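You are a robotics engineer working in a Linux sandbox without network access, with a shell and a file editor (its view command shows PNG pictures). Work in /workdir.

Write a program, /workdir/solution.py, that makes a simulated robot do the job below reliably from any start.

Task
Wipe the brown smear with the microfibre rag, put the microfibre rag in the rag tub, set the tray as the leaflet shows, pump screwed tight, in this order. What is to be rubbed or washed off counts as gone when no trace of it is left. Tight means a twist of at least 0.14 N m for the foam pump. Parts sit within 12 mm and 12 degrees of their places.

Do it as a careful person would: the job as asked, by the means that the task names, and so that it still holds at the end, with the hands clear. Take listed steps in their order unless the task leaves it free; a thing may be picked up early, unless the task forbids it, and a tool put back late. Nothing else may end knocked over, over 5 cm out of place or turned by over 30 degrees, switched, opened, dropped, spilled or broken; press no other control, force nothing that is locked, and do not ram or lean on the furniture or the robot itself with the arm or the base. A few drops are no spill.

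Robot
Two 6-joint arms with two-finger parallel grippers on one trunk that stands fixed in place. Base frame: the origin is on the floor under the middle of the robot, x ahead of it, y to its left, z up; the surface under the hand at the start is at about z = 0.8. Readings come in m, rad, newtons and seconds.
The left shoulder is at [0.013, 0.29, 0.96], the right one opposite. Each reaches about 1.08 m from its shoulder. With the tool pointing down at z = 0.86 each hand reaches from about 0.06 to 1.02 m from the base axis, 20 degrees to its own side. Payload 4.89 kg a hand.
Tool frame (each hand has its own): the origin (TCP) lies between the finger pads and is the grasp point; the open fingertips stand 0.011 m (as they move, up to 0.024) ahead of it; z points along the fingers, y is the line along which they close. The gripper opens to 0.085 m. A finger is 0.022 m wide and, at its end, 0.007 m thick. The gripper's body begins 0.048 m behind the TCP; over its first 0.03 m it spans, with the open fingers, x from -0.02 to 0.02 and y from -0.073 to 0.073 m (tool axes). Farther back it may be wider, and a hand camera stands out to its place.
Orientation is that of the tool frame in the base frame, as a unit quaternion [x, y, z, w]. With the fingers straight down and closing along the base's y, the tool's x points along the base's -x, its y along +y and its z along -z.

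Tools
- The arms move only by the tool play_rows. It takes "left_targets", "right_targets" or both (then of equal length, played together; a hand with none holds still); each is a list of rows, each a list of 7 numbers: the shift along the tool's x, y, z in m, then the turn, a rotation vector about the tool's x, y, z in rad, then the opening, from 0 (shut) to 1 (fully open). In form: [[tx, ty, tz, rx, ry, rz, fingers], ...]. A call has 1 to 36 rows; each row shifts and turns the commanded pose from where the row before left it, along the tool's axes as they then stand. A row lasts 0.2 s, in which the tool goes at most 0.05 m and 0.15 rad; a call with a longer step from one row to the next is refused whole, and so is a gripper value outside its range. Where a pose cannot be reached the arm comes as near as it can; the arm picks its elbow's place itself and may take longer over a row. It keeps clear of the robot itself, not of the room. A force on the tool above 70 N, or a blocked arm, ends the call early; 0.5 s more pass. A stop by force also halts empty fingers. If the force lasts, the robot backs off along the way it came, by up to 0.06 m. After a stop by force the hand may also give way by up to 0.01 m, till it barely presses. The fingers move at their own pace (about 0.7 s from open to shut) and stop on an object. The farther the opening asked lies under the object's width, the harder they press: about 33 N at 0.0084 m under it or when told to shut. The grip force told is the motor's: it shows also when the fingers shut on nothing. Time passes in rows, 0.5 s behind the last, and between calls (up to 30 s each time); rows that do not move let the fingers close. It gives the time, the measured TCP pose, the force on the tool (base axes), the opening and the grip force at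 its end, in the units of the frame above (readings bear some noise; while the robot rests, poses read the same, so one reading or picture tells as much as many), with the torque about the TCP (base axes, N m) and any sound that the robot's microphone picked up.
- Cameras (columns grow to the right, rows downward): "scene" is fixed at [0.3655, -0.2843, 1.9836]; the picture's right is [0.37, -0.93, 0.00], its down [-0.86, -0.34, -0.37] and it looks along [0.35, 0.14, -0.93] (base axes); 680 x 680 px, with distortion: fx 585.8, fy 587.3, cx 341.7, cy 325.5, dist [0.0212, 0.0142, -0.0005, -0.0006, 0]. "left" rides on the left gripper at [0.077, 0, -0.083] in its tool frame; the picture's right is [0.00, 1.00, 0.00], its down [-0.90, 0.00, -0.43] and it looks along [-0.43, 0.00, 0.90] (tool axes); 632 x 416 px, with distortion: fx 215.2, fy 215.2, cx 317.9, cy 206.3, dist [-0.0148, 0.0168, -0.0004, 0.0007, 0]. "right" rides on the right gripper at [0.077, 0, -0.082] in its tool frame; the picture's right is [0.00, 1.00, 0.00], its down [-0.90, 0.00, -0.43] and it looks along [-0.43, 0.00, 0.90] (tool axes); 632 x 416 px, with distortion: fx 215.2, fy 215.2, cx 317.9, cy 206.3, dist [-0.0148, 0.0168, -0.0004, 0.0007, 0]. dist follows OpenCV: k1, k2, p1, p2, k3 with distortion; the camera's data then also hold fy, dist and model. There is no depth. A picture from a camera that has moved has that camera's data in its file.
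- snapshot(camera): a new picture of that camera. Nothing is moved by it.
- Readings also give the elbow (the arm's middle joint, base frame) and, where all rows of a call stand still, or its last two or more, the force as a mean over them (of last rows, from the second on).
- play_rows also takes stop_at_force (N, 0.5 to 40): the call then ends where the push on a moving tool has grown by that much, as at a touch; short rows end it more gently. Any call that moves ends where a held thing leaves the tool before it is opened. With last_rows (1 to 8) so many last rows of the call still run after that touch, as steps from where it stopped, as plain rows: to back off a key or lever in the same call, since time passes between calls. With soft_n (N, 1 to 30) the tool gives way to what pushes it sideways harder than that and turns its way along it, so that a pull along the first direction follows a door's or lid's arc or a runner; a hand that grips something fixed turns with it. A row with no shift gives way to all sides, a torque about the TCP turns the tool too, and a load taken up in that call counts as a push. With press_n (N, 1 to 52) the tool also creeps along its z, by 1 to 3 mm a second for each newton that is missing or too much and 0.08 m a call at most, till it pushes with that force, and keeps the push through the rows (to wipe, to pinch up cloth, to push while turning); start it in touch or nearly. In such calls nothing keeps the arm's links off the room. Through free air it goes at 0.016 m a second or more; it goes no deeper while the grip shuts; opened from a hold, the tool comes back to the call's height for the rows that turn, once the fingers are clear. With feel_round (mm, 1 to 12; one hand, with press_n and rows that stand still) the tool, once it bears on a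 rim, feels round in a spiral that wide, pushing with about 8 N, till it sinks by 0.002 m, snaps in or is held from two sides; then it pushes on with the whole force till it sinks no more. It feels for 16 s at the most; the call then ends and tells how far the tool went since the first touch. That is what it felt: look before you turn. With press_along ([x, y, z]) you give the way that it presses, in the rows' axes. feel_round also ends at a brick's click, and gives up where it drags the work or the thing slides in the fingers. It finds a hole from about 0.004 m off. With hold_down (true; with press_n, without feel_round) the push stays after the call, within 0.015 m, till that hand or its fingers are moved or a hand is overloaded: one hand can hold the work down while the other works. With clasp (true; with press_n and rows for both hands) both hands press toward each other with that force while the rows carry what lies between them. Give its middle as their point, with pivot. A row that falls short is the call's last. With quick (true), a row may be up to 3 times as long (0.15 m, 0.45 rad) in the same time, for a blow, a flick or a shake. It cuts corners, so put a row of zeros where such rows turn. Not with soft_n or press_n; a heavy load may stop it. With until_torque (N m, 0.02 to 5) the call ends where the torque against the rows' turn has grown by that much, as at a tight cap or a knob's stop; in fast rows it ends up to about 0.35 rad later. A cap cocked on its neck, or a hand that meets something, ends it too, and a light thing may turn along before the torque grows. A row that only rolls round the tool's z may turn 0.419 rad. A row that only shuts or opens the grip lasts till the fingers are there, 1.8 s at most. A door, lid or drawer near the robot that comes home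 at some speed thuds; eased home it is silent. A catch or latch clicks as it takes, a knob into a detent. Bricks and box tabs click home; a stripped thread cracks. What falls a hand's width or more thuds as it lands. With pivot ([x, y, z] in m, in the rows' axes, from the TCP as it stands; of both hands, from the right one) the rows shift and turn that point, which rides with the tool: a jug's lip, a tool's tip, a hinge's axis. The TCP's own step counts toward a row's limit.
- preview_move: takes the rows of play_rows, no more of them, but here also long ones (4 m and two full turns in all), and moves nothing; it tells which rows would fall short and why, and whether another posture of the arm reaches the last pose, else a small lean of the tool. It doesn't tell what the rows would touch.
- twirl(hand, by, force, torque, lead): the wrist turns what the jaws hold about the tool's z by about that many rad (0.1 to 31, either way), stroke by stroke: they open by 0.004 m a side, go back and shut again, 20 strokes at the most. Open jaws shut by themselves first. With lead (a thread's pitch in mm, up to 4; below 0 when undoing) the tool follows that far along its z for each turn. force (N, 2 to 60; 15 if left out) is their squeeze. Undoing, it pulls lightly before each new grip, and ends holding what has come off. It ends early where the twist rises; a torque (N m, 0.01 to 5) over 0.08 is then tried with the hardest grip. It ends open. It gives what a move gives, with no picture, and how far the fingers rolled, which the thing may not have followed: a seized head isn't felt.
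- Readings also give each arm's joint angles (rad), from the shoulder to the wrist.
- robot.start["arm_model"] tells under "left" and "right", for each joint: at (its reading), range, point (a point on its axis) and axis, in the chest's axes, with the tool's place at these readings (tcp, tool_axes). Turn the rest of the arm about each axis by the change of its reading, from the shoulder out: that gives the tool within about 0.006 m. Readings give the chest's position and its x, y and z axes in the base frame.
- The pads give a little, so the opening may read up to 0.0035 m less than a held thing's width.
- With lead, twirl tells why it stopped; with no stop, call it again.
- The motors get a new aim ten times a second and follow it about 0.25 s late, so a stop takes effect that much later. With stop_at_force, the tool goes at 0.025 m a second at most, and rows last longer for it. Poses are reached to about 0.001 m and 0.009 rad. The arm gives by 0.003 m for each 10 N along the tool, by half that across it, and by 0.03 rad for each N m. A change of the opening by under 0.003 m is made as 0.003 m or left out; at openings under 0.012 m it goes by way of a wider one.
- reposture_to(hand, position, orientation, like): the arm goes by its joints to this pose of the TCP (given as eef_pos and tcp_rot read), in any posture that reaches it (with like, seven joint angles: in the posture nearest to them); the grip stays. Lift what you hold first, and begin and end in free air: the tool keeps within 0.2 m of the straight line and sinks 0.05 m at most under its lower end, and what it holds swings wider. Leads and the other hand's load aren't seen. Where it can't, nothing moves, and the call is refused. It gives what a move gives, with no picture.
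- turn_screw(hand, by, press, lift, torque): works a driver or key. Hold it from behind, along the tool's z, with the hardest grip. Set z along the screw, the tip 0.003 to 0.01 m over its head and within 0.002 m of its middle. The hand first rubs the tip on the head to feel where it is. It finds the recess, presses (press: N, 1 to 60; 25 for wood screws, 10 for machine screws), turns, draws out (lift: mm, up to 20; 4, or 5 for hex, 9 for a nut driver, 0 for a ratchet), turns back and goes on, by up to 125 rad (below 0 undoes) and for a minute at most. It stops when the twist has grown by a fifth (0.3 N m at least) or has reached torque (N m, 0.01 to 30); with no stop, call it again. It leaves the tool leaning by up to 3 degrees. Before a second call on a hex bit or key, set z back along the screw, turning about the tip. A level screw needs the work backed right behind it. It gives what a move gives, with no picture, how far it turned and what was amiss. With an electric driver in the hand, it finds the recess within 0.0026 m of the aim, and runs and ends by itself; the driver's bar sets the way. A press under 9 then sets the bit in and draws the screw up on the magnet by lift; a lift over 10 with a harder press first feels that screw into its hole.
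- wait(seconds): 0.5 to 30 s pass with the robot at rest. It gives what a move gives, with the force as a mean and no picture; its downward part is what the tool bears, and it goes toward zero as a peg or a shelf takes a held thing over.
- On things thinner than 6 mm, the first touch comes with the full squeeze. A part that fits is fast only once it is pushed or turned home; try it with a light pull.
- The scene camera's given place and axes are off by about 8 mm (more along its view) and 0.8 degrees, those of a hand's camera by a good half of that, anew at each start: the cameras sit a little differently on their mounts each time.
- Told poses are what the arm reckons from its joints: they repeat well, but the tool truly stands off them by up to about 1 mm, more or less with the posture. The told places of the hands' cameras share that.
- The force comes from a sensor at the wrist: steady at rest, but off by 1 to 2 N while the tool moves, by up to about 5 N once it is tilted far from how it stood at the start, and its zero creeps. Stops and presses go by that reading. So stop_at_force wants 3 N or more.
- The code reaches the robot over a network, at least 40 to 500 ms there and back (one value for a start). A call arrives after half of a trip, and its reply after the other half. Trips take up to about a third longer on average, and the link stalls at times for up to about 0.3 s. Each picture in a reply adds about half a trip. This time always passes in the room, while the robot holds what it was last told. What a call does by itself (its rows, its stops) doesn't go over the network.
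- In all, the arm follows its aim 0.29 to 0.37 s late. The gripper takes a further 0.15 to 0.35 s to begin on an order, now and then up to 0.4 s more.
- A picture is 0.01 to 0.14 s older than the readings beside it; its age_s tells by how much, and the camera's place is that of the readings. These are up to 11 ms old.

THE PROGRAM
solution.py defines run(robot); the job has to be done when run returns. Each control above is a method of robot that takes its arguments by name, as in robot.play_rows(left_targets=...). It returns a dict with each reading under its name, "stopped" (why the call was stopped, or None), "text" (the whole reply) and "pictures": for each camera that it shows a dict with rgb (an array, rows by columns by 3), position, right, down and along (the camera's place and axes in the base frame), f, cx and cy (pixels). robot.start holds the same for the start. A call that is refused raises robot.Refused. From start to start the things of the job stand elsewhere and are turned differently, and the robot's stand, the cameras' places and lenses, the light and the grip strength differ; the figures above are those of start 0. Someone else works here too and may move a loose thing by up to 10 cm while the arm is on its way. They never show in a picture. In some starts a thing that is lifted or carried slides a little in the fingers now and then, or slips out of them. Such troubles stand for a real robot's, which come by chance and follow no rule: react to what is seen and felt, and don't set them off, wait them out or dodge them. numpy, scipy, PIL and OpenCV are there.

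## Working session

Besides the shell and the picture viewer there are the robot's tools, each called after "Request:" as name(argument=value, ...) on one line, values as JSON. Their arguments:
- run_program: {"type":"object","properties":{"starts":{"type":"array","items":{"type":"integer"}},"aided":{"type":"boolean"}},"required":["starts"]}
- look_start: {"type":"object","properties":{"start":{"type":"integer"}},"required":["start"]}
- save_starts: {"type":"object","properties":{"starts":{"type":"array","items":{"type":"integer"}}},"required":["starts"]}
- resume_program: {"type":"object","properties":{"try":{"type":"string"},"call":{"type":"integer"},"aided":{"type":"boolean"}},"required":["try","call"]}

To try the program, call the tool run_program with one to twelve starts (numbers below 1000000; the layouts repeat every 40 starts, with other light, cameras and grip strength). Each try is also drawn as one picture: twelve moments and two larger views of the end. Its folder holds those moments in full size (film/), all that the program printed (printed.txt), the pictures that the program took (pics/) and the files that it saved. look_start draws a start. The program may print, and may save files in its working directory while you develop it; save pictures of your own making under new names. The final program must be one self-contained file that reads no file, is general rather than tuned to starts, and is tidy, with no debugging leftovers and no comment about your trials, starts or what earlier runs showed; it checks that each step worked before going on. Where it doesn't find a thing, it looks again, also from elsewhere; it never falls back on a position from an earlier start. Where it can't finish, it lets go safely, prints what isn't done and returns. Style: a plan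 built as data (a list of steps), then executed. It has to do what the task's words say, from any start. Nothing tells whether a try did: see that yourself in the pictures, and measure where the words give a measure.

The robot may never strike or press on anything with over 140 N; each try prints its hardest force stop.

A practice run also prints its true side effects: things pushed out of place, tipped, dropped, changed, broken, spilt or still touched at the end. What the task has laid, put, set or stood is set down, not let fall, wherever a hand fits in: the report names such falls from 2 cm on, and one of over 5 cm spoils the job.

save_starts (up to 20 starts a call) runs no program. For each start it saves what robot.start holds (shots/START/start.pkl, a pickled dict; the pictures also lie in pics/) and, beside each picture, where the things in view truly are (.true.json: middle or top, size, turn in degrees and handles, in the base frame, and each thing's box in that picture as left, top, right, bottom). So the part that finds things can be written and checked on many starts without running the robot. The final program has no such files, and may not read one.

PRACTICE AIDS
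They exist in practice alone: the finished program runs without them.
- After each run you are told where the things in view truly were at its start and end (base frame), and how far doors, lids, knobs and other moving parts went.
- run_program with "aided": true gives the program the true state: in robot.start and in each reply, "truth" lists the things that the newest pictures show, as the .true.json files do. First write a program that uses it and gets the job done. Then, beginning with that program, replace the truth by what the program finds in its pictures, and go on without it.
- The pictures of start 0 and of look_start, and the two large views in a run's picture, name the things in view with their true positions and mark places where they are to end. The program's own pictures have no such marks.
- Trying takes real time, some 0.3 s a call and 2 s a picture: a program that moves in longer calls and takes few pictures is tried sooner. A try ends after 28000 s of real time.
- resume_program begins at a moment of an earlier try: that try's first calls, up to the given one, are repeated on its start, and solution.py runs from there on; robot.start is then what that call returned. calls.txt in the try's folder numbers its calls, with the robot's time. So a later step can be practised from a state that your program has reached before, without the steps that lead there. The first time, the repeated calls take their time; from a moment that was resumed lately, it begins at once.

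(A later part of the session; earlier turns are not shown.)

```bash
cd /workdir && cat src/h_skills.py
```

```text
# ------------------------------------------------------------------ skills

HANGING_RAG = np.array([(0, 0, .04, .045)] + [(x, y, .075, .03) for x in (-.04, .04) for y in (-.025, .025)])
SWEEP = [np.array([x, y, COUNTER]) for x, y in (
    (.6, -.3), (.9, -.3), (.9, -.6), (.6, -.65), (.4, -.35), (.6, .1), (.9, .1), (.85, .35), (.5, .3))]
TOUCH, COSTLY, RELAY_COST = 4.0, 3.5, 1.5
DITHERS = 0.002 * np.array([(0, 0), (1, 0), (-1, 0), (0, 1), (0, -1), (1, 1), (-1, -1), (1, -1), (-1, 1)])


def near(first, second, distance, angle):
    step = inverse(first) @ second
    return norm(step[:3, 3]) < distance and norm(turn_of(step)) < angle


class Worker:
    """Looking, taking, carrying and setting down, each checked as it is done.

    One hand works at a time: `hand` holds the thing `held` in the pose `grip`, or the rag.
    """

    def __init__(self, robot, kinds):
        self.arms, self.scene = Arms(robot), Scene(kinds)
        self.planner = Planner(self.scene, self.arms)
        self.hand = self.held = self.grip = self.origin = None
        self.has_rag = False

    def carried(self, hand):
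        return [self.held, *self.held.riders] if self.held and hand == self.hand else []

    def after_move(self, stopped):
        """Keep track of what is held. Passes on why the move was stopped."""
        thing, slipped = self.held, "left the tool" in (stopped or "")
        if thing:
            thing.move_to(self.arms.tool(self.hand) @ self.grip)
            if slipped or not self.arms.grips(self.hand):
                thing.move_to(thing.model.grounded(thing.pose, COUNTER))
                thing.lost, self.held = True, None
                raise Setback(f"{thing} has slipped out of the fingers")
        if self.has_rag and (slipped or self.arms.width(self.hand) < 0.0012):
            self.has_rag = False
            raise Setback("the rag has slipped out of the fingers")
        return stopped

    def go(self, hand, *targets, **options):
        return self.after_move(self.arms.go(hand, *targets, **options))

    def travel(self, hand, end):
        """Take a hand, with what it holds, through free air to a pose."""
        carried = self.carried(hand)
        shells = [apply(inverse(self.arms.tool(hand)) @ thing.pose, thing.model.shell) for thing in carried]
        load = np.vstack([HANGING_RAG if self.has_rag and hand == self.hand else NO_LOAD]
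                         + [np.c_[shell, np.zeros(len(shell))] for shell in shells])
        if near(self.arms.tool(hand), end, 0.002, 0.02):
            return
        stopped = self.after_move(self.arms.follow(hand, self.planner.route(hand, end, load, carried)))
        if stopped or not near(self.arms.tool(hand), end, 0.015, 0.06):
            raise Setback(f"the {hand} hand did not get where it should ({stopped})")

    def make_way_for(self, hand):
        self.travel(other(hand), PARKED[other(hand)])

    def look(self, hand):
        view = self.arms.view(hand)
        self.scene.review(view, but=self.carried(self.hand))
        return view

    def inspect(self, target, sides=ANY_SIDE, pitch=0.15, distance=0.3, but=()):
        """Bring a free hand's camera to look at a point."""
        busy = self.held or self.has_rag
        hand, tool = self.planner.viewpoint([other(self.hand)] if busy else HANDS, target, sides, pitch, distance, but)
        if not busy:
            self.make_way_for(hand)
        self.travel(hand, tool)
        return self.look(hand)

    def find(self, thing):
        """Look for a thing from three sides where it was, or else all over the counter. Gives the last views."""
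        for spot in [None] * (thing.pose is not None) + SWEEP:
            thing.lost = True
            if spot is None or self.scene.locate(thing, [self.inspect(spot, pitch=0.3)], tumbled=True):
                views = [self.inspect(thing.middle, side, 0.5, 0.22, [thing]) for side in np.radians([180, 300, 60])]
                if self.scene.locate(thing, views, tumbled=True):
                    return views
        raise Setback(f"{thing} is nowhere to be seen")

    def read_label(self, thing):
        """Look at a labelled thing from the side till it is clear which way it faces."""
        for k in range(3):
            if not thing.model.label or not thing.upright or thing.lost or front_of(thing.votes)[1] < 0.06:
                return
            edges = heading(-thing.pose[:3, 0]) + np.array([-1, 1]) * (np.radians(thing.model.label[3]) + 0.5 * k)
            self.scene.track(thing, self.inspect(thing.middle, edges, 0.8, 0.2, [thing]))

    def approach(self, thing, transfer):
        """Stand off from a grasp and look. Says whether the thing is as the grasp was planned for."""
        hand, tool = transfer.hand, thing.pose @ transfer.grasp
        self.make_way_for(hand)
        self.arms.opening[hand] = self.planner.opening(hand, tool, transfer.width)
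        self.travel(hand, tool @ shift(z=-STAND_OFF))
        return self.scene.track(thing, self.look(hand)) and near(tool, thing.pose @ transfer.grasp, 0.008, 0.1)

    def close_on(self, hand, thing, tool, width, squeeze):
        """Advance from the stand-off and grip a thing, or back off again if it is not there."""
        self.arms.go(hand, tool @ shift(z=-STAND_OFF), tool @ shift(z=-0.065), pace=0.02)
        trouble = self.arms.go(hand, tool, pace=0.005, stop_at_force=TOUCH)
        opening = self.arms.opening[hand]
        if not trouble:
            self.arms.set_fingers(hand, width - squeeze)
            if self.arms.grips(hand) and abs(self.arms.width(hand) - width) < 0.005:
                return
            trouble = f"the fingers stand {self.arms.width(hand):.4f} m apart"
        self.withdraw(hand, opening)
        raise Setback(f"{thing} was not gripped: {trouble}")

    def withdraw(self, hand, opening):
        self.arms.set_fingers(hand, opening)
        self.arms.go(hand, self.arms.tool(hand) @ shift(z=-STAND_OFF), pace=0.025)

    def take(self, thing, transfer):
        hand = transfer.hand
        self.close_on(hand, thing, thing.pose @ transfer.grasp, transfer.width, GRASPS[thing.kind].squeeze)
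        self.hand, self.held, self.grip = hand, thing, inverse(transfer.grasp)
        self.origin = thing.pose
        for support in self.scene.known():
            support.riders = [rider for rider in support.riders if rider is not thing]
        self.go(hand, shift(z=LIFT) @ self.arms.tool(hand), pace=0.015)
        self.check_grip(self.look(hand))
        drawn = self.planner.way_out(hand, thing) @ self.arms.tool(hand)
        if not near(drawn, self.arms.tool(hand), 0.002, 0.02):
            self.go(hand, drawn, pace=0.01)

    def check_grip(self, *views):
        """Measure how the held thing sits in the fingers."""
        self.scene.track_in_hand(self.held, views)
        self.grip = inverse(views[0].tool) @ self.held.pose

    def side_views(self):
        """A view of the held thing by the other hand's camera, from beyond the fingers, if one can be had."""
        tool, views = self.arms.tool(self.hand), []
        sides = heading(np.multiply.outer([-1, 1], tool[:3, 1]) + tool[:3, 2])
        with suppress(NoWay):
            views.append(self.inspect(self.held.middle, sides, 1.0, 0.2, [self.held]))
        self.make_way_for(self.hand)
        return views

    def hover(self, goal):
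        """Bring the held thing over a goal as both are seen from there. Gives the pose it is to sink to."""
        hand, thing = self.hand, self.held
        for _ in range(4):
            place = self.planner.placement(hand, thing, goal)
            self.travel(hand, shift(z=goal.rise) @ goal.poses[place] @ inverse(self.grip))
            views = [self.look(hand)]
            if goal.support and thing.kind == "pump":
                views += self.side_views()
            self.check_grip(*views)
            if goal.support and not all([self.scene.track(goal.support, view, 0.5) for view in views]):
                raise Setback(f"{goal.support} is not where it was")
            if near(shift(z=goal.rise) @ goal.poses[place], thing.pose, 0.01, 0.1):
                return goal.poses[place]
        raise Setback(f"{thing} does not stay still in the fingers")

    def lower(self, goal, where):
        """Lower the held thing till it bears, trying round its place if it catches. Says whether it is down."""
        hand, thing, tool = self.hand, self.held, where @ inverse(self.grip)
        hooked = thing.kind == "cover" and goal.support
        slack = 0.03 if not goal.support else 0.012 if not goal.sink else 0.0085 if thing.kind == "pump" else 0.006
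        if hooked:
            first, *rest = self.planner.hooking(hand, thing, goal.support, where)
            self.go(hand, first, pace=0.012)
            self.go(hand, *rest, pace=0.002, stop_at_force=2 * TOUCH)
            self.go(hand, shift(z=0.004) @ tool, pace=0.002, stop_at_force=TOUCH)
        else:
            self.go(hand, shift(z=goal.rise - 0.005) @ tool, shift(z=goal.sink + 0.008) @ tool, pace=0.012)
        for k, dither in enumerate(DITHERS if goal.sink and not hooked else DITHERS[:1]):
            height = thing.pose[2, 3] - where[2, 3] + 0.005
            if k:
                self.go(hand, shift(z=0.005) @ self.arms.tool(hand), shift(*dither, height) @ tool, pace=0.005)
            pace = 0.002 + max(height - 0.025, 0) / 40
            if not self.go(hand, shift(*dither, -0.014) @ tool, pace=pace, stop_at_force=TOUCH) and goal.support:
                print(f"nothing bears {thing} at its place")
                break
            if thing.pose[2, 3] - where[2, 3] < slack:
                return True
            print(f"{thing} has caught {thing.pose[2, 3] - where[2, 3]:.3f} m above its place")
        self.go(hand, shift(z=goal.rise) @ tool, pace=0.015)
        return False

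    def put(self, goal):
        """Set the held thing down at a goal, let go and see how it stands. On the counter the pump may roll away."""
        hand, thing = self.hand, self.held
        for _ in range(3):
            where = self.hover(goal)
            if self.lower(goal, where):
                break
        else:
            if goal.support:
                goal.support.lost = True
            raise Setback(f"{thing} will not go down into its place")
        thing.move_to(where)
        self.held, thing.lost = None, thing.kind == "pump" and not goal.support
        if goal.support:
            goal.support.riders.append(thing)
        self.withdraw(hand, self.planner.opening(hand, self.arms.tool(hand), self.arms.width(hand)))
        self.scene.track(thing, self.look(hand))

    def bring(self, thing, goal):
        """Bring a thing to a goal, by way of a resting place where one grasp cannot do it."""
        for _ in range(8):
            for needed in (goal.support, thing):
                if needed and needed.lost:
                    self.find(needed)
            if goal.support and not goal.support.upright:
                raise Setback(f"{goal.support} has fallen over")
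            self.read_label(thing)
            if goal.met_by(thing):
                return
            transfer = self.planner.transfer(thing, thing.pose, goal)
            if transfer.cost > COSTLY:
                relay = self.planner.relay(thing, goal)
                transfer = relay if relay.cost + RELAY_COST < transfer.cost else transfer
            mover, transfer = (thing, transfer) if np.isfinite(transfer.cost) else self.obstacle_to(thing)
            if self.approach(mover, transfer):
                self.take(mover, transfer)
                self.put(transfer.goal)
        raise Setback(f"{thing} does not end up in its place")

    def obstacle_to(self, thing):
        """The nearest loose neighbour of a thing that cannot be gripped, and a transfer that puts it aside."""
        seated = [rider for support in self.scene.known() for rider in support.riders]
        loose = self.scene.known([thing, *seated])
        for neighbour in sorted(loose, key=lambda rival: norm(rival.middle - thing.middle)):
            if neighbour.kind in GRASPS and norm(neighbour.middle - thing.middle) < 0.12:
                transfer = self.planner.transfer(neighbour, neighbour.pose, self.aside(neighbour, 2))
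                if np.isfinite(transfer.cost):
                    return neighbour, transfer
        raise Setback(f"there is no way to grip {thing}")

    def aside(self, thing, count):
        """A goal on the free counter near a thing. One that is held may also lie as it was found."""
        rests = [*thing.rests, self.origin] if self.held and lean(self.origin) > 1.2 else thing.rests
        turns = 24 if self.held else 8
        return Goal(np.concatenate([self.planner.resting_poses(thing.model, np.array(rests), spot, turns)
                                    for spot in self.planner.free_spots(thing, thing.middle, count)]))

    def drag(self, thing, way):
        """Draw the tray or the tub over the counter, with the fingers inside its leading wall."""
        start, ahead = thing.middle, way / norm(way)
        points = thing.pose[:3, 3] + 0.034 * UP + np.arange(0, 0.2, 0.001)[:, None] * ahead
        gaps = thing.model.solids[0].distance(apply(inverse(thing.pose), points - 0.02 * UP))
        first, last = points[np.argmax(gaps < 0.028)], points[np.argmax(gaps < 0.011)] + way
        options = [(*self.planner.stance(hand, [first], 0.03, heading(way) + ENDS), hand) for hand in HANDS]
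        cost, turn, hand = min(options, key=lambda option: option[0])
        if np.isinf(cost):
            raise Setback(f"there is no way to reach into {thing}")
        self.make_way_for(hand)
        self.arms.opening[hand] = 0.03
        self.travel(hand, pose(first + 0.06 * UP) @ turn)
        if self.scene.track(thing, self.look(hand)) and norm(thing.middle - start) < 0.008:
            if not self.go(hand, pose(first) @ turn, pace=0.005, stop_at_force=TOUCH):
                self.go(hand, pose(last) @ turn, pace=0.005, stop_at_force=15)
                thing.move_to(shift(*(way + self.arms.tool(hand)[:3, 3] - last)[:2]) @ thing.pose)
            self.go(hand, pose(0.1 * UP - 0.01 * ahead) @ self.arms.tool(hand), pace=0.02)
            self.scene.track(thing, self.look(hand))
        return thing.middle - start
```

```bash
cd /workdir && cat src/g_planning.py; cat lg.py
```

```text
# ------------------------------------------------------------------ planning

STAND_OFF, LIFT, FINGER_ROOM = 0.085, 0.04, 0.0045
ANY_SIDE = np.radians(np.arange(0, 360, 15))
ENDS, SIDES = np.radians([0, 180]), np.radians([90, 270])
NO_LOAD = np.zeros((0, 4))
PARKED = {"left": shift(0.33, 0.25, 1.12) @ DOWN, "right": shift(0.36, -0.42, 1.12) @ DOWN}
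PARKED_BALLS = {hand: Posture(hand, tool).balls(FULL_OPENING) for hand, tool in PARKED.items()}
# A cover is hooked over one side of the rim at a slant, drawn against it and levelled: its poses over its seat.
HOOKING = np.array([shift(0.027 + aside, 0, height) @ spin("y", slant) @ shift(-0.027) for aside, height, slant in (
    (.007, .021, .26), (.007, .01, .26), (-.002, .007, .26), (-.002, .0045, .26), (-.001, .0045, 0))])
COLLAR_GRIP, COLLAR_WIDTH, COLLAR_OPENING = shift(z=0.124) @ DOWN, 0.0366, 0.052


class Setback(Exception):
    """Something went wrong that another try may mend."""


class NoWay(Setback):
    """A hand has no free way to where it should go, and has not moved."""


class Grasps:
    """The ways to grip a kind of thing, as tool poses in its frame.

    Each grip gives its width, the turns about z that it allows, the height of the fingers'
    lowest corner, how far they reach past the thing's axis, and a cost.
    """

    def __init__(self, kind, squeeze, *grips):
        self.squeeze, found = squeeze, []
        for width, turns, low, bite, cost in grips:
            turn, tilt = (a.ravel() for a in np.meshgrid(turns, np.radians(np.arange(-110, 111, 10))))
            height = low + bite * np.abs(np.cos(tilt)) + 0.011 * np.abs(np.sin(tilt))
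            poses = shift(z=height) @ spin("z", turn) @ spin("y", tilt) @ DOWN @ shift(z=bite - fingertip(width))
            balls = apply(poses[:, None] @ shift(z=-np.linspace(0, 0.06, 7)), hand_balls(width + 2 * FINGER_ROOM))
            gaps = np.min([part.distance(balls.reshape(-1, 3)) for part in MODELS[kind].solids], axis=0)
            poses = poses[(gaps.reshape(balls.shape[:-1]) - BALL_RADII[:balls.shape[2]]).min((1, 2)) > 0.002]
            found.append((poses, np.full(len(poses), width), np.full(len(poses), cost)))
        self.poses, self.widths, self.costs = (np.concatenate(column) for column in zip(*found))


GRASPS = {
    "bottle": Grasps("bottle", .012, (.054, ANY_SIDE, .064, .01, 0), (.054, ANY_SIDE, .04, .012, .1)),
    "pump": Grasps("pump", .012, (COLLAR_WIDTH, ANY_SIDE, .09, .009, 0), (COLLAR_WIDTH, ANY_SIDE, .093, .005, .8),
                   (.025, ANY_SIDE, .127, .006, 2.5), (.0314, ANY_SIDE, .143, .006, 3),
                   (.0044, ANY_SIDE, .042, .004, 4)),
    "dish": Grasps("dish", .007, (.055, SIDES, .0035, .004, 0), (.078, ENDS, .0035, .004, .2)),
    "soap": Grasps("soap", .007, (.0376, SIDES, .0135, .003, 0), (.0596, ENDS, .0135, .003, .1)),
    "glass": Grasps("glass", .005, (.05, ANY_SIDE, .05, .012, 0)),
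    "cover": Grasps("cover", .004, (.058, ANY_SIDE, .0035, .004, 0)),
    "block": Grasps("block", .009, (.042, SIDES, .005, .006, 0)),
    **dict.fromkeys(("orange", "blue", "pink"), Grasps(
        "pink", .009, (.027, ANY_SIDE, .042, .012, 0), (.027, ANY_SIDE, .04, .005, .3)))}
STEADYING = Grasps("bottle", .012, *((.054, ANY_SIDE, low, .007, 0) for low in (.034, .041, .058)))

Transfer = namedtuple("Transfer", "cost hand grasp width goal")
NO_TRANSFER = Transfer(np.inf, None, None, None, None)


class Goal:
    """Where a thing is to go: any of some poses on a support or on the counter, `sink` deep within it."""

    def __init__(self, places, support=None, sink=0.0):
        self.places, self.support, self.sink, self.rise = places, support, sink, sink + 0.025

    @property
    def poses(self):
        return self.places if self.support is None else self.support.pose @ self.places

    def met_by(self, thing):
        misses = np.array([thing.model.error(thing.pose, where) for where in self.poses])
        angle = {"pump": 0.22, "bottle": 0.09}.get(thing.kind, 0.135)
        return not thing.lost and (misses < [0.007, angle]).all(1).any()


def gazing(target, yaw, pitch, distance):
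    """Tool poses whose camera sees a point, clear of the fingers, along `yaw` and `pitch` from straight down."""
    eyes = pose(target) @ spin("z", yaw) @ spin("y", -pitch) @ shift(z=distance) @ DOWN
    return eyes @ spin("y", 0.22) @ shift(-0.077, 0, 0.083)


def strain(hand, *tools):
    """The cost of how near to its limits the arm comes in the given batches of poses."""
    ease = np.min([Posture(hand, batch).ease for batch in np.broadcast_arrays(*tools)], axis=0)
    return np.where(ease > 0, 1.5 * (1 - ease) ** 2, np.inf)


def station_strain(hand, tools, rise):
    """The cost of gripping or letting go in these poses, of standing off from them and of rising."""
    slant = lean(tools @ DOWN)
    return (strain(hand, tools, tools @ shift(z=-STAND_OFF), shift(z=rise) @ tools)
            + np.where(slant < 1.45, 0.6 * slant * (1 + slant), np.inf) + 0.4 * (-tools[..., 2, 0]).clip(0))


def crowding(gaps, room=0.015):
    """The cost of gaps to obstacles (the last axis) that are less than `room`."""
    return np.where(gaps.min(-1) > 0.001, np.sum((1 - gaps / room).clip(0) ** 2, -1), np.inf)


def apart(balls, others):
    """How far each set of one arm's balls stays from all the given sets of the other's."""
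    big = BALL_RADII > 0.02
    gaps = cdist(balls[..., big, :].reshape(-1, 3), others[..., big, :].reshape(-1, 3))
    gaps = (gaps - np.resize(BALL_RADII[big], gaps.shape[1])).min(1)
    return (gaps.reshape(balls[..., big, 0].shape) - BALL_RADII[big]).min(-1)


class Planner:
    """Chooses grasps, resting places, viewpoints and ways that keep clear of the scene."""

    def __init__(self, scene, arms):
        self.scene, self.arms = scene, arms

    def gaps(self, hand, tools, width, but=()):
        """How far the arm would stay from the counter, the walls, each thing and, last, the other arm when parked."""
        balls = Posture(hand, tools).balls(width)
        return np.concatenate([self.scene.gaps(balls, 1.1 * BALL_RADII - 0.0007, but),
                               (apart(balls, PARKED_BALLS[other(hand)])[..., None] / 3 - 0.008).clip(max=FAR)], -1)

    def detour(self, hand, tools):
        """The cost of getting from where the hand is to these poses."""
        here = self.arms.tool(hand)
        return (0.15 * np.abs(Posture(hand, tools).roll - Posture(hand, here).roll)
                + norm(tools[..., :3, 3] - here[:3, 3]))

    def station_crowding(self, hand, tools, widths, rise, but, support=None):
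        """The cost of what the hand comes near to at a grasp. It may come close to what the thing rests on."""
        rooms = [0.004, 0.015, 0.015, *(0.004 if thing in (support, self.scene["tray"]) else 0.015
                                        for thing in self.scene.known(but)), 0.015]
        opened = tools[:, None] @ shift(z=-np.array([0, 0.02, 0.05, STAND_OFF]))
        shut = shift(z=[0, rise / 2, rise]) @ tools[:, None]
        widths = np.minimum(widths[:, None] + np.repeat([2 * FINGER_ROOM, 0], [4, 3]), FULL_OPENING)
        return 2 * crowding(self.gaps(hand, np.concatenate([opened, shut], 1), widths, but).min(1), np.array(rooms))

    def transfer(self, thing, start, goal):
        """The cheapest way to take a thing from a pose to a goal in a single grasp."""
        grasps, goals, best = GRASPS[thing.kind], goal.poses, NO_TRANSFER
        for hand in HANDS:
            picks = start @ grasps.poses
            first = grasps.costs + station_strain(hand, picks, LIFT) + 0.3 * self.detour(hand, picks)
            usable = np.flatnonzero(first < best.cost)
            places = goals[:, None] @ grasps.poses[usable]
            costs = first[usable] + station_strain(hand, places, goal.rise)
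            costs += 0.05 * np.abs(Posture(hand, places).roll - Posture(hand, picks[usable]).roll)
            live = costs.min(0) < best.cost
            if not live.any():
                continue
            tried = usable[live]
            costs[:, live] += self.station_crowding(hand, picks[tried], grasps.widths[tried], LIFT, [thing])
            order = np.argsort(costs.ravel())
            for chunk in np.split(order, range(150, 1501, 150))[:-1]:
                place, k = np.unravel_index(chunk[costs.ravel()[chunk] < best.cost], costs.shape)
                if len(k):
                    widths = grasps.widths[usable[k]]
                    totals = costs[place, k] + self.station_crowding(
                        hand, places[place, k], widths, goal.rise, [thing, *thing.riders], goal.support)
                    n = totals.argmin()
                    if totals[n] < best.cost:
                        best = Transfer(totals[n], hand, grasps.poses[usable[k[n]]], widths[n], goal)
        return best

    def placement(self, hand, thing, goal):
        """Which of a goal's poses the held thing is best brought to. The pump is held out to the other hand."""
        tools = shift(z=0.003) @ goal.poses @ inverse(thing.pose) @ self.arms.tool(hand)
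        widths = np.full(len(tools), self.arms.width(hand))
        costs = (station_strain(hand, tools, goal.rise) + self.detour(hand, tools)
                 + self.station_crowding(hand, tools, widths, goal.rise, [thing, *thing.riders], goal.support))
        if thing.kind == "pump" and goal.support:
            costs += 2 * (0.3 + SIDE[hand] * tools[:, 1, 2]).clip(0)
        if np.isinf(costs.min()) and (goal.support or len(costs) > 1):
            raise Setback(f"{thing} cannot be set down there as it is held")
        return costs.argmin()

    def way_out(self, hand, thing):
        """The shift that draws a lifted thing out from under what overhangs it. Mostly none is needed."""
        shares = np.linspace(0, 1, 13)[:, None]
        if self.scene.gaps(apply(pose(0.06 * shares * UP) @ thing.pose, thing.model.shell), 0.0, [thing]).min() > 0.002:
            return np.eye(4)
        draws = np.multiply.outer([0, 0.06, 0.09, 0.12], SPOKES[::2]).reshape(-1, 1, 3)
        moves = pose(np.concatenate([draws * shares, draws + 0.06 * shares * UP], 1))
        tools = moves @ self.arms.tool(hand)
        gaps = np.concatenate([self.scene.gaps(apply(moves @ thing.pose, thing.model.shell), 0.0, [thing]),
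                               self.gaps(hand, tools, self.arms.width(hand), [thing])], -1)
        costs = np.sum((1 - gaps / 0.012).clip(0) ** 4, (1, 2)) + strain(hand, tools).max(1) + norm(draws[:, 0])
        return pose(draws[costs.argmin(), 0])

    def hooking(self, hand, cover, glass, seat):
        """The tool's poses for hooking the held cover over a glass, best on the side away from the camera."""
        sides = spin("z", ANY_SIDE[::2])[:, None]
        tools = seat @ sides @ HOOKING @ inverse(sides) @ inverse(cover.pose) @ self.arms.tool(hand)
        costs = (strain(hand, tools).max(1) + np.sum((seat @ sides)[:, 0, :3, 0] * tools[:, -1, :3, 0], -1)
                 + crowding(self.gaps(hand, tools, self.arms.width(hand), [cover, glass]).min(1)))
        return tools[costs.argmin()]

    def free_spots(self, thing, towards, count):
        """Roomy points of the counter near a given one, well away from the smear and from each other."""
        spots = GRID[::8, ::8].reshape(-1, 2)
        spots = spots[self.scene.on_counter(spots, thing.model.reach + 0.03) & (spots[:, 0] > 0.4)]
        size = thing.model.reach if thing.kind in ("pump", "block") or not thing.upright else 0.03
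        room = self.scene.gaps(np.c_[spots, np.full(len(spots), COUNTER + 0.02)][:, None], size + 0.04, [thing])
        costs = norm(spots - towards[:2]) + 0.5 * crowding(room[:, 1:] + 0.025, 0.06).clip(max=20)
        costs += 9.0 * (cdist(spots, self.scene.smear[::10]) < RAG_SWEEP + size + 0.01).any(1)
        for _ in range(count):
            spot = spots[costs.argmin()]
            costs += norm(spots - spot) < 0.12
            yield spot

    def resting_poses(self, model, rests, spot, turns):
        """Poses of a thing on a spot of the counter, in each of some ways to rest, turned all round."""
        poses = (spin("z", np.linspace(0, 2 * np.pi, turns, endpoint=False))[:, None] @ rests).reshape(-1, 4, 4)
        return model.grounded(pose(np.r_[spot, 0] - model.middle(poses)) @ poses, COUNTER)

    def relay(self, thing, goal):
        """The cheapest transfer to a resting place from which the goal can be reached, costed with that."""
        best = NO_TRANSFER
        for spot in self.free_spots(thing, (thing.middle + 2 * goal.poses[0, :3, 3]) / 3 * [0.7, 1, 1], 2):
            for rest in self.resting_poses(thing.model, thing.rests, spot, 8 if thing.model.symmetry else 1):
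                first = self.transfer(thing, thing.pose, Goal(rest[None]))
                if first.cost < best.cost:
                    cost = first.cost + self.transfer(thing, rest, goal).cost
                    best = first._replace(cost=cost) if cost < best.cost else best
        return best

    def opening(self, hand, tool, width):
        """The opening with which the fingers best keep clear of a thing and its neighbours."""
        widths = np.minimum(width + 2 * np.linspace(0.013, FINGER_ROOM, 5), FULL_OPENING)
        tools = np.broadcast_to(tool @ shift(z=-np.array([0, 0.02, 0.05])), (5, 3, 4, 4))
        return widths[np.argmin(np.sum((1 - self.gaps(hand, tools, widths[:, None]).min(1) / 0.012).clip(0) ** 2, -1))]

    def stance(self, hand, points, width, yaws=ANY_SIDE):
        """The cost and the orientation, leaning as little as may be, that best bring the tool to all the points."""
        yaw, tilt, side = (a.ravel() for a in np.meshgrid(yaws, np.radians([0, 8, 16, 24, 32]), ANY_SIDE[::3]))
        turns = pose(turn=tilt[:, None] * SPOKES[(side / ROUND[1]).round().astype(int)]) @ spin("z", yaw) @ DOWN
        tools = pose(points) @ turns[:, None]
        costs = (strain(hand, tools, shift(z=0.16) @ tools).max(1) + 4 * tilt ** 2 + 12 * turns[:, 2, 1] ** 2
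                 + crowding(self.gaps(hand, tools, width)[..., 1:].min(1), 0.03) + self.detour(hand, tools[:, 0]))
        return costs.min(), turns[costs.argmin()]

    def steadying(self, bottle):
        """The cost, the hand and the tool pose that best steady a bottle while the other hand screws the pump on."""
        def profile(balls):
            return np.stack([norm(balls[..., :2] - bottle[:2, 3]), balls[..., 2]], -1).reshape(-1, 2)

        but, options = [self.scene["bottle"], self.scene["pump"]], []
        above = bottle @ shift(z=0.017) @ spin("z", ANY_SIDE[::2]) @ COLLAR_GRIP
        swept = apply(shift(z=[0, 0.015, 0.03, 0.05]) @ above[0], hand_balls(COLLAR_OPENING))
        radii = BALL_RADII[:swept.shape[1]]
        for hand in HANDS:
            driver, tools = other(hand), bottle @ STEADYING.poses
            costs = (station_strain(hand, tools, 0.0) + strain(driver, above, shift(z=STAND_OFF - 0.01) @ above).min()
                     + crowding(self.gaps(driver, above, COLLAR_OPENING, but).min(0))
                     + self.station_crowding(hand, tools, STEADYING.widths, 0.0, but))
            balls = Posture(hand, tools).balls(0.054)
            between_arms = apart(balls, Posture(driver, above).balls(COLLAR_OPENING))
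            between_hands = (cdist(profile(balls), profile(swept)) - np.tile(radii, len(swept))).min(1)
            between_hands = (between_hands.reshape(len(tools), -1) - BALL_RADII).min(1)
            costs += 3 * crowding(np.c_[between_arms - 0.02, 3 * between_hands + 0.012], 0.05)
            options.append((costs.min(), hand, tools[costs.argmin()]))
        return min(options, key=lambda option: option[0])

    def viewpoint(self, hands, target, sides, pitch, distance, but=()):
        """A hand and a tool pose whose camera sees a point from about one of the given sides and this pitch."""
        side, slope, far, flip = (a.ravel() for a in np.meshgrid(
            ANY_SIDE, pitch + np.array([-0.17, 0, 0.17]), distance + np.array([0, 0.06, 0.12]), ENDS))
        tools = gazing(target, side + np.pi - flip, slope * np.cos(flip), far)
        eyes = apply(tools, np.array([[0.077, 0, -0.083]]))
        sight = target + (eyes - target) * np.linspace(0.05, 0.6, 12)[:, None]
        costs = (np.abs(wrap(side[:, None] - sides)).min(1) ** 2 + 4 * (slope - pitch) ** 2 + 4 * (far - distance)
                 + 2.0 * (self.scene.gaps(sight, 0.004, but)[:, 3:].min(-1) < 0))
        options = []
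        for hand in hands:
            totals = (costs + strain(hand, tools) + self.detour(hand, tools)
                      + crowding(self.gaps(hand, tools, FULL_OPENING) - 0.012, 0.025))
            if len(hands) == 1:
                between_arms = apart(Posture(hand, tools).balls(FULL_OPENING), self.arms.balls(other(hand)))
                totals += crowding(between_arms[:, None] - 0.05, 0.05)
            options.append((totals.min(), hand, tools[totals.argmin()]))
        cost, hand, tool = min(options, key=lambda option: option[0])
        if np.isinf(cost):
            raise NoWay("no camera can be brought there")
        return hand, tool

    def ways(self, hand, start, end, count):
        """Random ways that rise, cross in a bow (some drawn in toward the robot) while the tool turns, and sink."""
        low = min(start[2, 3], end[2, 3])
        height = low + np.where(np.arange(count) < 16, 0.02 * np.arange(count), RANDOM.uniform(0, 0.3, count))
        wild = np.arange(count)[:, None] >= 16
        share = np.linspace(0, 1, 25)
        places = start[:3, 3] + share[:, None] * (end - start)[:3, 3] + np.zeros((count, 1, 3))
        bows = wild * (RANDOM.normal(size=(count, 2)) * 0.09 - RANDOM.random((count, 1)) ** 3 * [0.25, 0])
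        places[..., :2] += (4 * share * (1 - share))[:, None] * bows[:, None]
        places[..., 2] = height[:, None].clip(start[2, 3]) * (1 - share) + height[:, None].clip(end[2, 3]) * share
        *_, z, w = Rotation.from_matrix((end @ inverse(start))[:3, :3]).as_quat()
        unrolled = Posture(hand, start).roll - Posture(hand, end).roll
        yaw = unrolled + wrap(2 * np.arctan2(z, w) - unrolled)
        tilt = turn_of(inverse(start) @ spin("z", -yaw) @ end)
        pauses = wild * RANDOM.random((2, count, 1)) * np.array([0.4, 0.75])[:, None, None]
        yawed, tilted = ((share - pauses * RANDOM.random(pauses.shape)) / (1 - pauses)).clip(0, 1)
        crossing = spin("z", yawed * yaw) @ start @ pose(turn=tilted[..., None] * tilt)
        crossing[..., :3, 3] = places
        legs = np.linspace(0, 1, 4, endpoint=False)[:, None, None]
        return np.concatenate([start + legs * (crossing[:, :1] - start), crossing,
                               end + legs[::-1] * (crossing[:, -1:] - end)], 1)

    def route(self, hand, end, load=NO_LOAD, but=()):
        """Poses, one row apart, that take the tool and its load (balls in its frame) clear of all to a pose."""
        start, width = self.arms.tool(hand), max(self.arms.opening[hand], min(self.arms.width(hand), FULL_OPENING))
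        radii = np.r_[BALL_RADII, load[:, 3]]
        for count in (50, 200, 200, 200):
            ways = self.ways(hand, start, end, count)
            posture = Posture(hand, ways)
            balls = posture.balls(width)
            gaps = np.concatenate([self.scene.gaps(np.concatenate([balls, apply(ways, load[:, :3])], -2), radii, but),
                                   apart(balls, self.arms.balls(other(hand)))[..., None] / 2 - 0.012], -1)
            least = np.minimum(gaps[:, :1], gaps[:, -1:]).clip(max=0.012) - 0.003
            free = ((gaps > least).all((1, 2)) & (posture.ease > posture.ease[0, 0].clip(max=0) - 0.1).all(1)
                    & (np.abs(np.diff(posture.roll)) < 1.5).all(1))
            lengths = norm(np.diff(ways[..., :3, 3], axis=1)) + 0.1 * np.abs(np.diff(posture.roll))
            heights = ways[:, 1:, 2, 3] - COUNTER
            burden = (1 + 60 * np.sum((1 - gaps[:, 1:] / 0.033).clip(0) ** 2, -1) + (1 - posture.ease[:, 1:]) ** 2
                      + (20 * (heights - heights.min()) if len(load) else 40 * (0.14 - heights).clip(0)))
            costs = np.where(free, np.sum(lengths * burden, 1), np.inf)
            if free.any():
                way = ways[costs.argmin()]
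                legs = (way[:5], 0.022), (way[4:-4], ROW_SHIFT), (way[-5:], 0.022)
                return np.concatenate([way[:1], *(paced(leg, pace)[1:] for leg, pace in legs
                                                  if not np.allclose(leg[0], leg[-1], atol=1e-4))])
        raise NoWay(f"no free way for the {hand} hand")
"""log tools: R=Run('015_start0'); R.view(n); R.scene(state); R.report(); R.show([...])"""
import dev,pickle,sys,glob,os,cv2,numpy as np,types
from util import grid,save
C=dev.core()
def rgb(v): return np.clip(v.colour**.7*170,0,255).astype(np.uint8)
class Run:
    def __init__(s,name):
        s.name=name; s.d=pickle.load(open(f'/workdir/runs/{name}/log.pkl','rb')); s.log={l['n']:l for l in s.d['log']}; s.ev=s.d['ev']; s.cams={}
    def reply(s,n):
        o={}
        for k in sorted(s.log):
            if k<=n: o.update(s.log[k]['reply'])
        return o
    def pic(s,n):
        l=s.log[n]; h=l['kw']['camera']; ns=[k for k in sorted(s.log) if s.log[k]['name']=='snapshot']
        if n<min(e['n'] for e in s.ev): return Run(s.d['resume'][0]).pic(n)
        f=sorted(glob.glob(f'/workdir/runs/{s.name}/pics/*.png'),key=lambda f:int(os.path.basename(f).split('_')[0]))[ns.index(n)-len(ns)]; assert h in f
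        return h,dict(l['cam'][h],rgb=cv2.imread(f)[...,::-1].copy())
    def view(s,n):
        h,p=s.pic(n); r=types.SimpleNamespace(start=s.reply(n),snapshot=lambda camera:dict(pictures={camera:p})); A=C.Arms(r)
        c=A.cameras[h]=s.cams.get(h) or C.Camera(p,A.tool(h)); s.cams[h]=c; vars(c).update(s.d['end']['cams'][h]); v=A.view(h); v.n=n; v.hand=h; return v
    def scene(s,st):
        sc=C.Scene(C.KINDS)
        for k,d in st['things'].items():
            t=sc[k]; t.pose,t.lost,t.votes,t.riders=d['pose'],d['lost'],d['votes'],[sc[r] for r in d['riders']]
        sc.low,sc.high,sc.smear=st['low'],st['high'],st['smear']; return sc
    def state(s,n):
        """beliefs after all that followed call n"""
        e=[e for e in s.ev if e['n']>n]; return e[0]['state'] if e else s.d['end']
    def at(s,n): return [e for e in s.ev if e['n']==n and e['what']=='view'][0]['state']
    def truth(s,n,kind,near):
        ts=[dev.true_pose(C,t) for t in s.reply(n).get('truth') or [] if dev.KIND.get(t['name'])==kind]
        m=C.MODELS[kind]; return min(ts,key=lambda T:C.norm(m.middle(T)-m.middle(near))) if ts else None
    def err(s,n,name,W):
        k=C.KINDS[name]; m=C.MODELS[k]; T=s.truth(n,k,W)
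        if T is None: return '?'
        d=(m.middle(W)-m.middle(T))*1000; return f"{d[0]:.1f},{d[1]:.1f},{d[2]:.1f} {np.degrees(m.error(W,T)[1]):.0f}d"+(f" lean{np.degrees(C.lean(W)):.0f}/{np.degrees(C.lean(T)):.0f}" if max(C.lean(W),C.lean(T))>.02 else '')
    def report(s,a=24,b=9999,only=None):
        for e in s.ev:
            if a<=e['n']<=b and e['what']!='view' and (not only or any(o in e['thing'] for o in only)):
                W0=e['state']['things'][e['thing']]['pose']; W=e['after']
                print(e['n'],e['what'][-4:],e['thing'][:9],'|',s.err(e['n'],e['thing'],W0) if W0 is not None else '','->',s.err(e['n'],e['thing'],W) if W is not None else None,'' if e['out'] or e['what']=='track_in_hand' else 'LOST')
    def draw(s,n,cls=False,before=False,k=1,names=None,crop=(0,340,66,566)):
        v=s.view(n); sc=s.scene(s.at(n) if before else s.state(n)); im=cv2.resize(dev.classmap(v) if cls else rgb(v),None,fx=k,fy=k,interpolation=cv2.INTER_CUBIC)
        for t in sc.known():
            if names is not None and t.name not in names or ((t.middle-v.eye)@v.pose[:3,2]<.03): continue
            for part,pts,_ in C.outline(v,t.model,t.pose):
                for a in (v.project(C.apply(t.pose,pts))+.5)*k-.5:
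                    if 0<=a[0]<im.shape[1] and 0<=a[1]<im.shape[0]: im[int(a[1]+.5)-(k>1):int(a[1]+.5)+1,int(a[0]+.5)-(k>1):int(a[0]+.5)+1]=(255,0,255) if t.lost else (255,0,0)
        im=np.ascontiguousarray(im[int(crop[0]*k):int(crop[1]*k),int(crop[2]*k):int(crop[3]*k)]); cv2.putText(im,f'{s.name[9:]}:{n}',(4,16),0,.55,(255,255,0),2); return im
    def calls(s,a,b):
        for n in range(a,b+1):
            if n not in s.log: continue
            l=s.log[n]; r=l['reply']; kw=l['kw']; h=kw.get('camera') or ('left' if 'left_targets' in kw else 'right')
            if l['name']=='snapshot': print(n,'snap',h); continue
            print(n,h[0],len(kw[h+'_targets']),'op%.4f'%(kw[h+'_targets'][-1][6]*.085),*[k[:7] for k in kw if 'targets' not in k],r[h+'_eef_pos'],'w',r[h+'_width'],'g',r[h+'_grasp_force'],'F',r[h+'_contact_force'],(r['stopped'] or '')[:70])
    def fits(s,e,k=1.5,crop=(120,400,170,460)):
        """picture of a track event with its result"""
        n=max(m for m in s.log if m<=e['n'] and s.log[m]['name']=='snapshot'); v=s.view(n); im=cv2.resize(rgb(v),None,fx=k,fy=k,interpolation=cv2.INTER_CUBIC)
        for W,c in ((e['state']['things'][e['thing']]['pose'],(0,0,255)),(e['after'],(255,0,0))):
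            if W is None: continue
            for part,pts,_ in C.outline(v,C.MODELS[C.KINDS[e['thing']]],W):
                for a in (v.project(C.apply(W,pts))+.5)*k-.5:
                    if 0<=a[0]<im.shape[1] and 0<=a[1]<im.shape[0]: im[int(a[1]+.5)-1:int(a[1]+.5)+1,int(a[0]+.5)-1:int(a[0]+.5)+1]=c
        im=np.ascontiguousarray(im[int(crop[0]*k):int(crop[1]*k),int(crop[2]*k):int(crop[3]*k)]); cv2.putText(im,f'{s.name[9:]}:{n}',(4,16),0,.55,(255,255,0),2); return im
```

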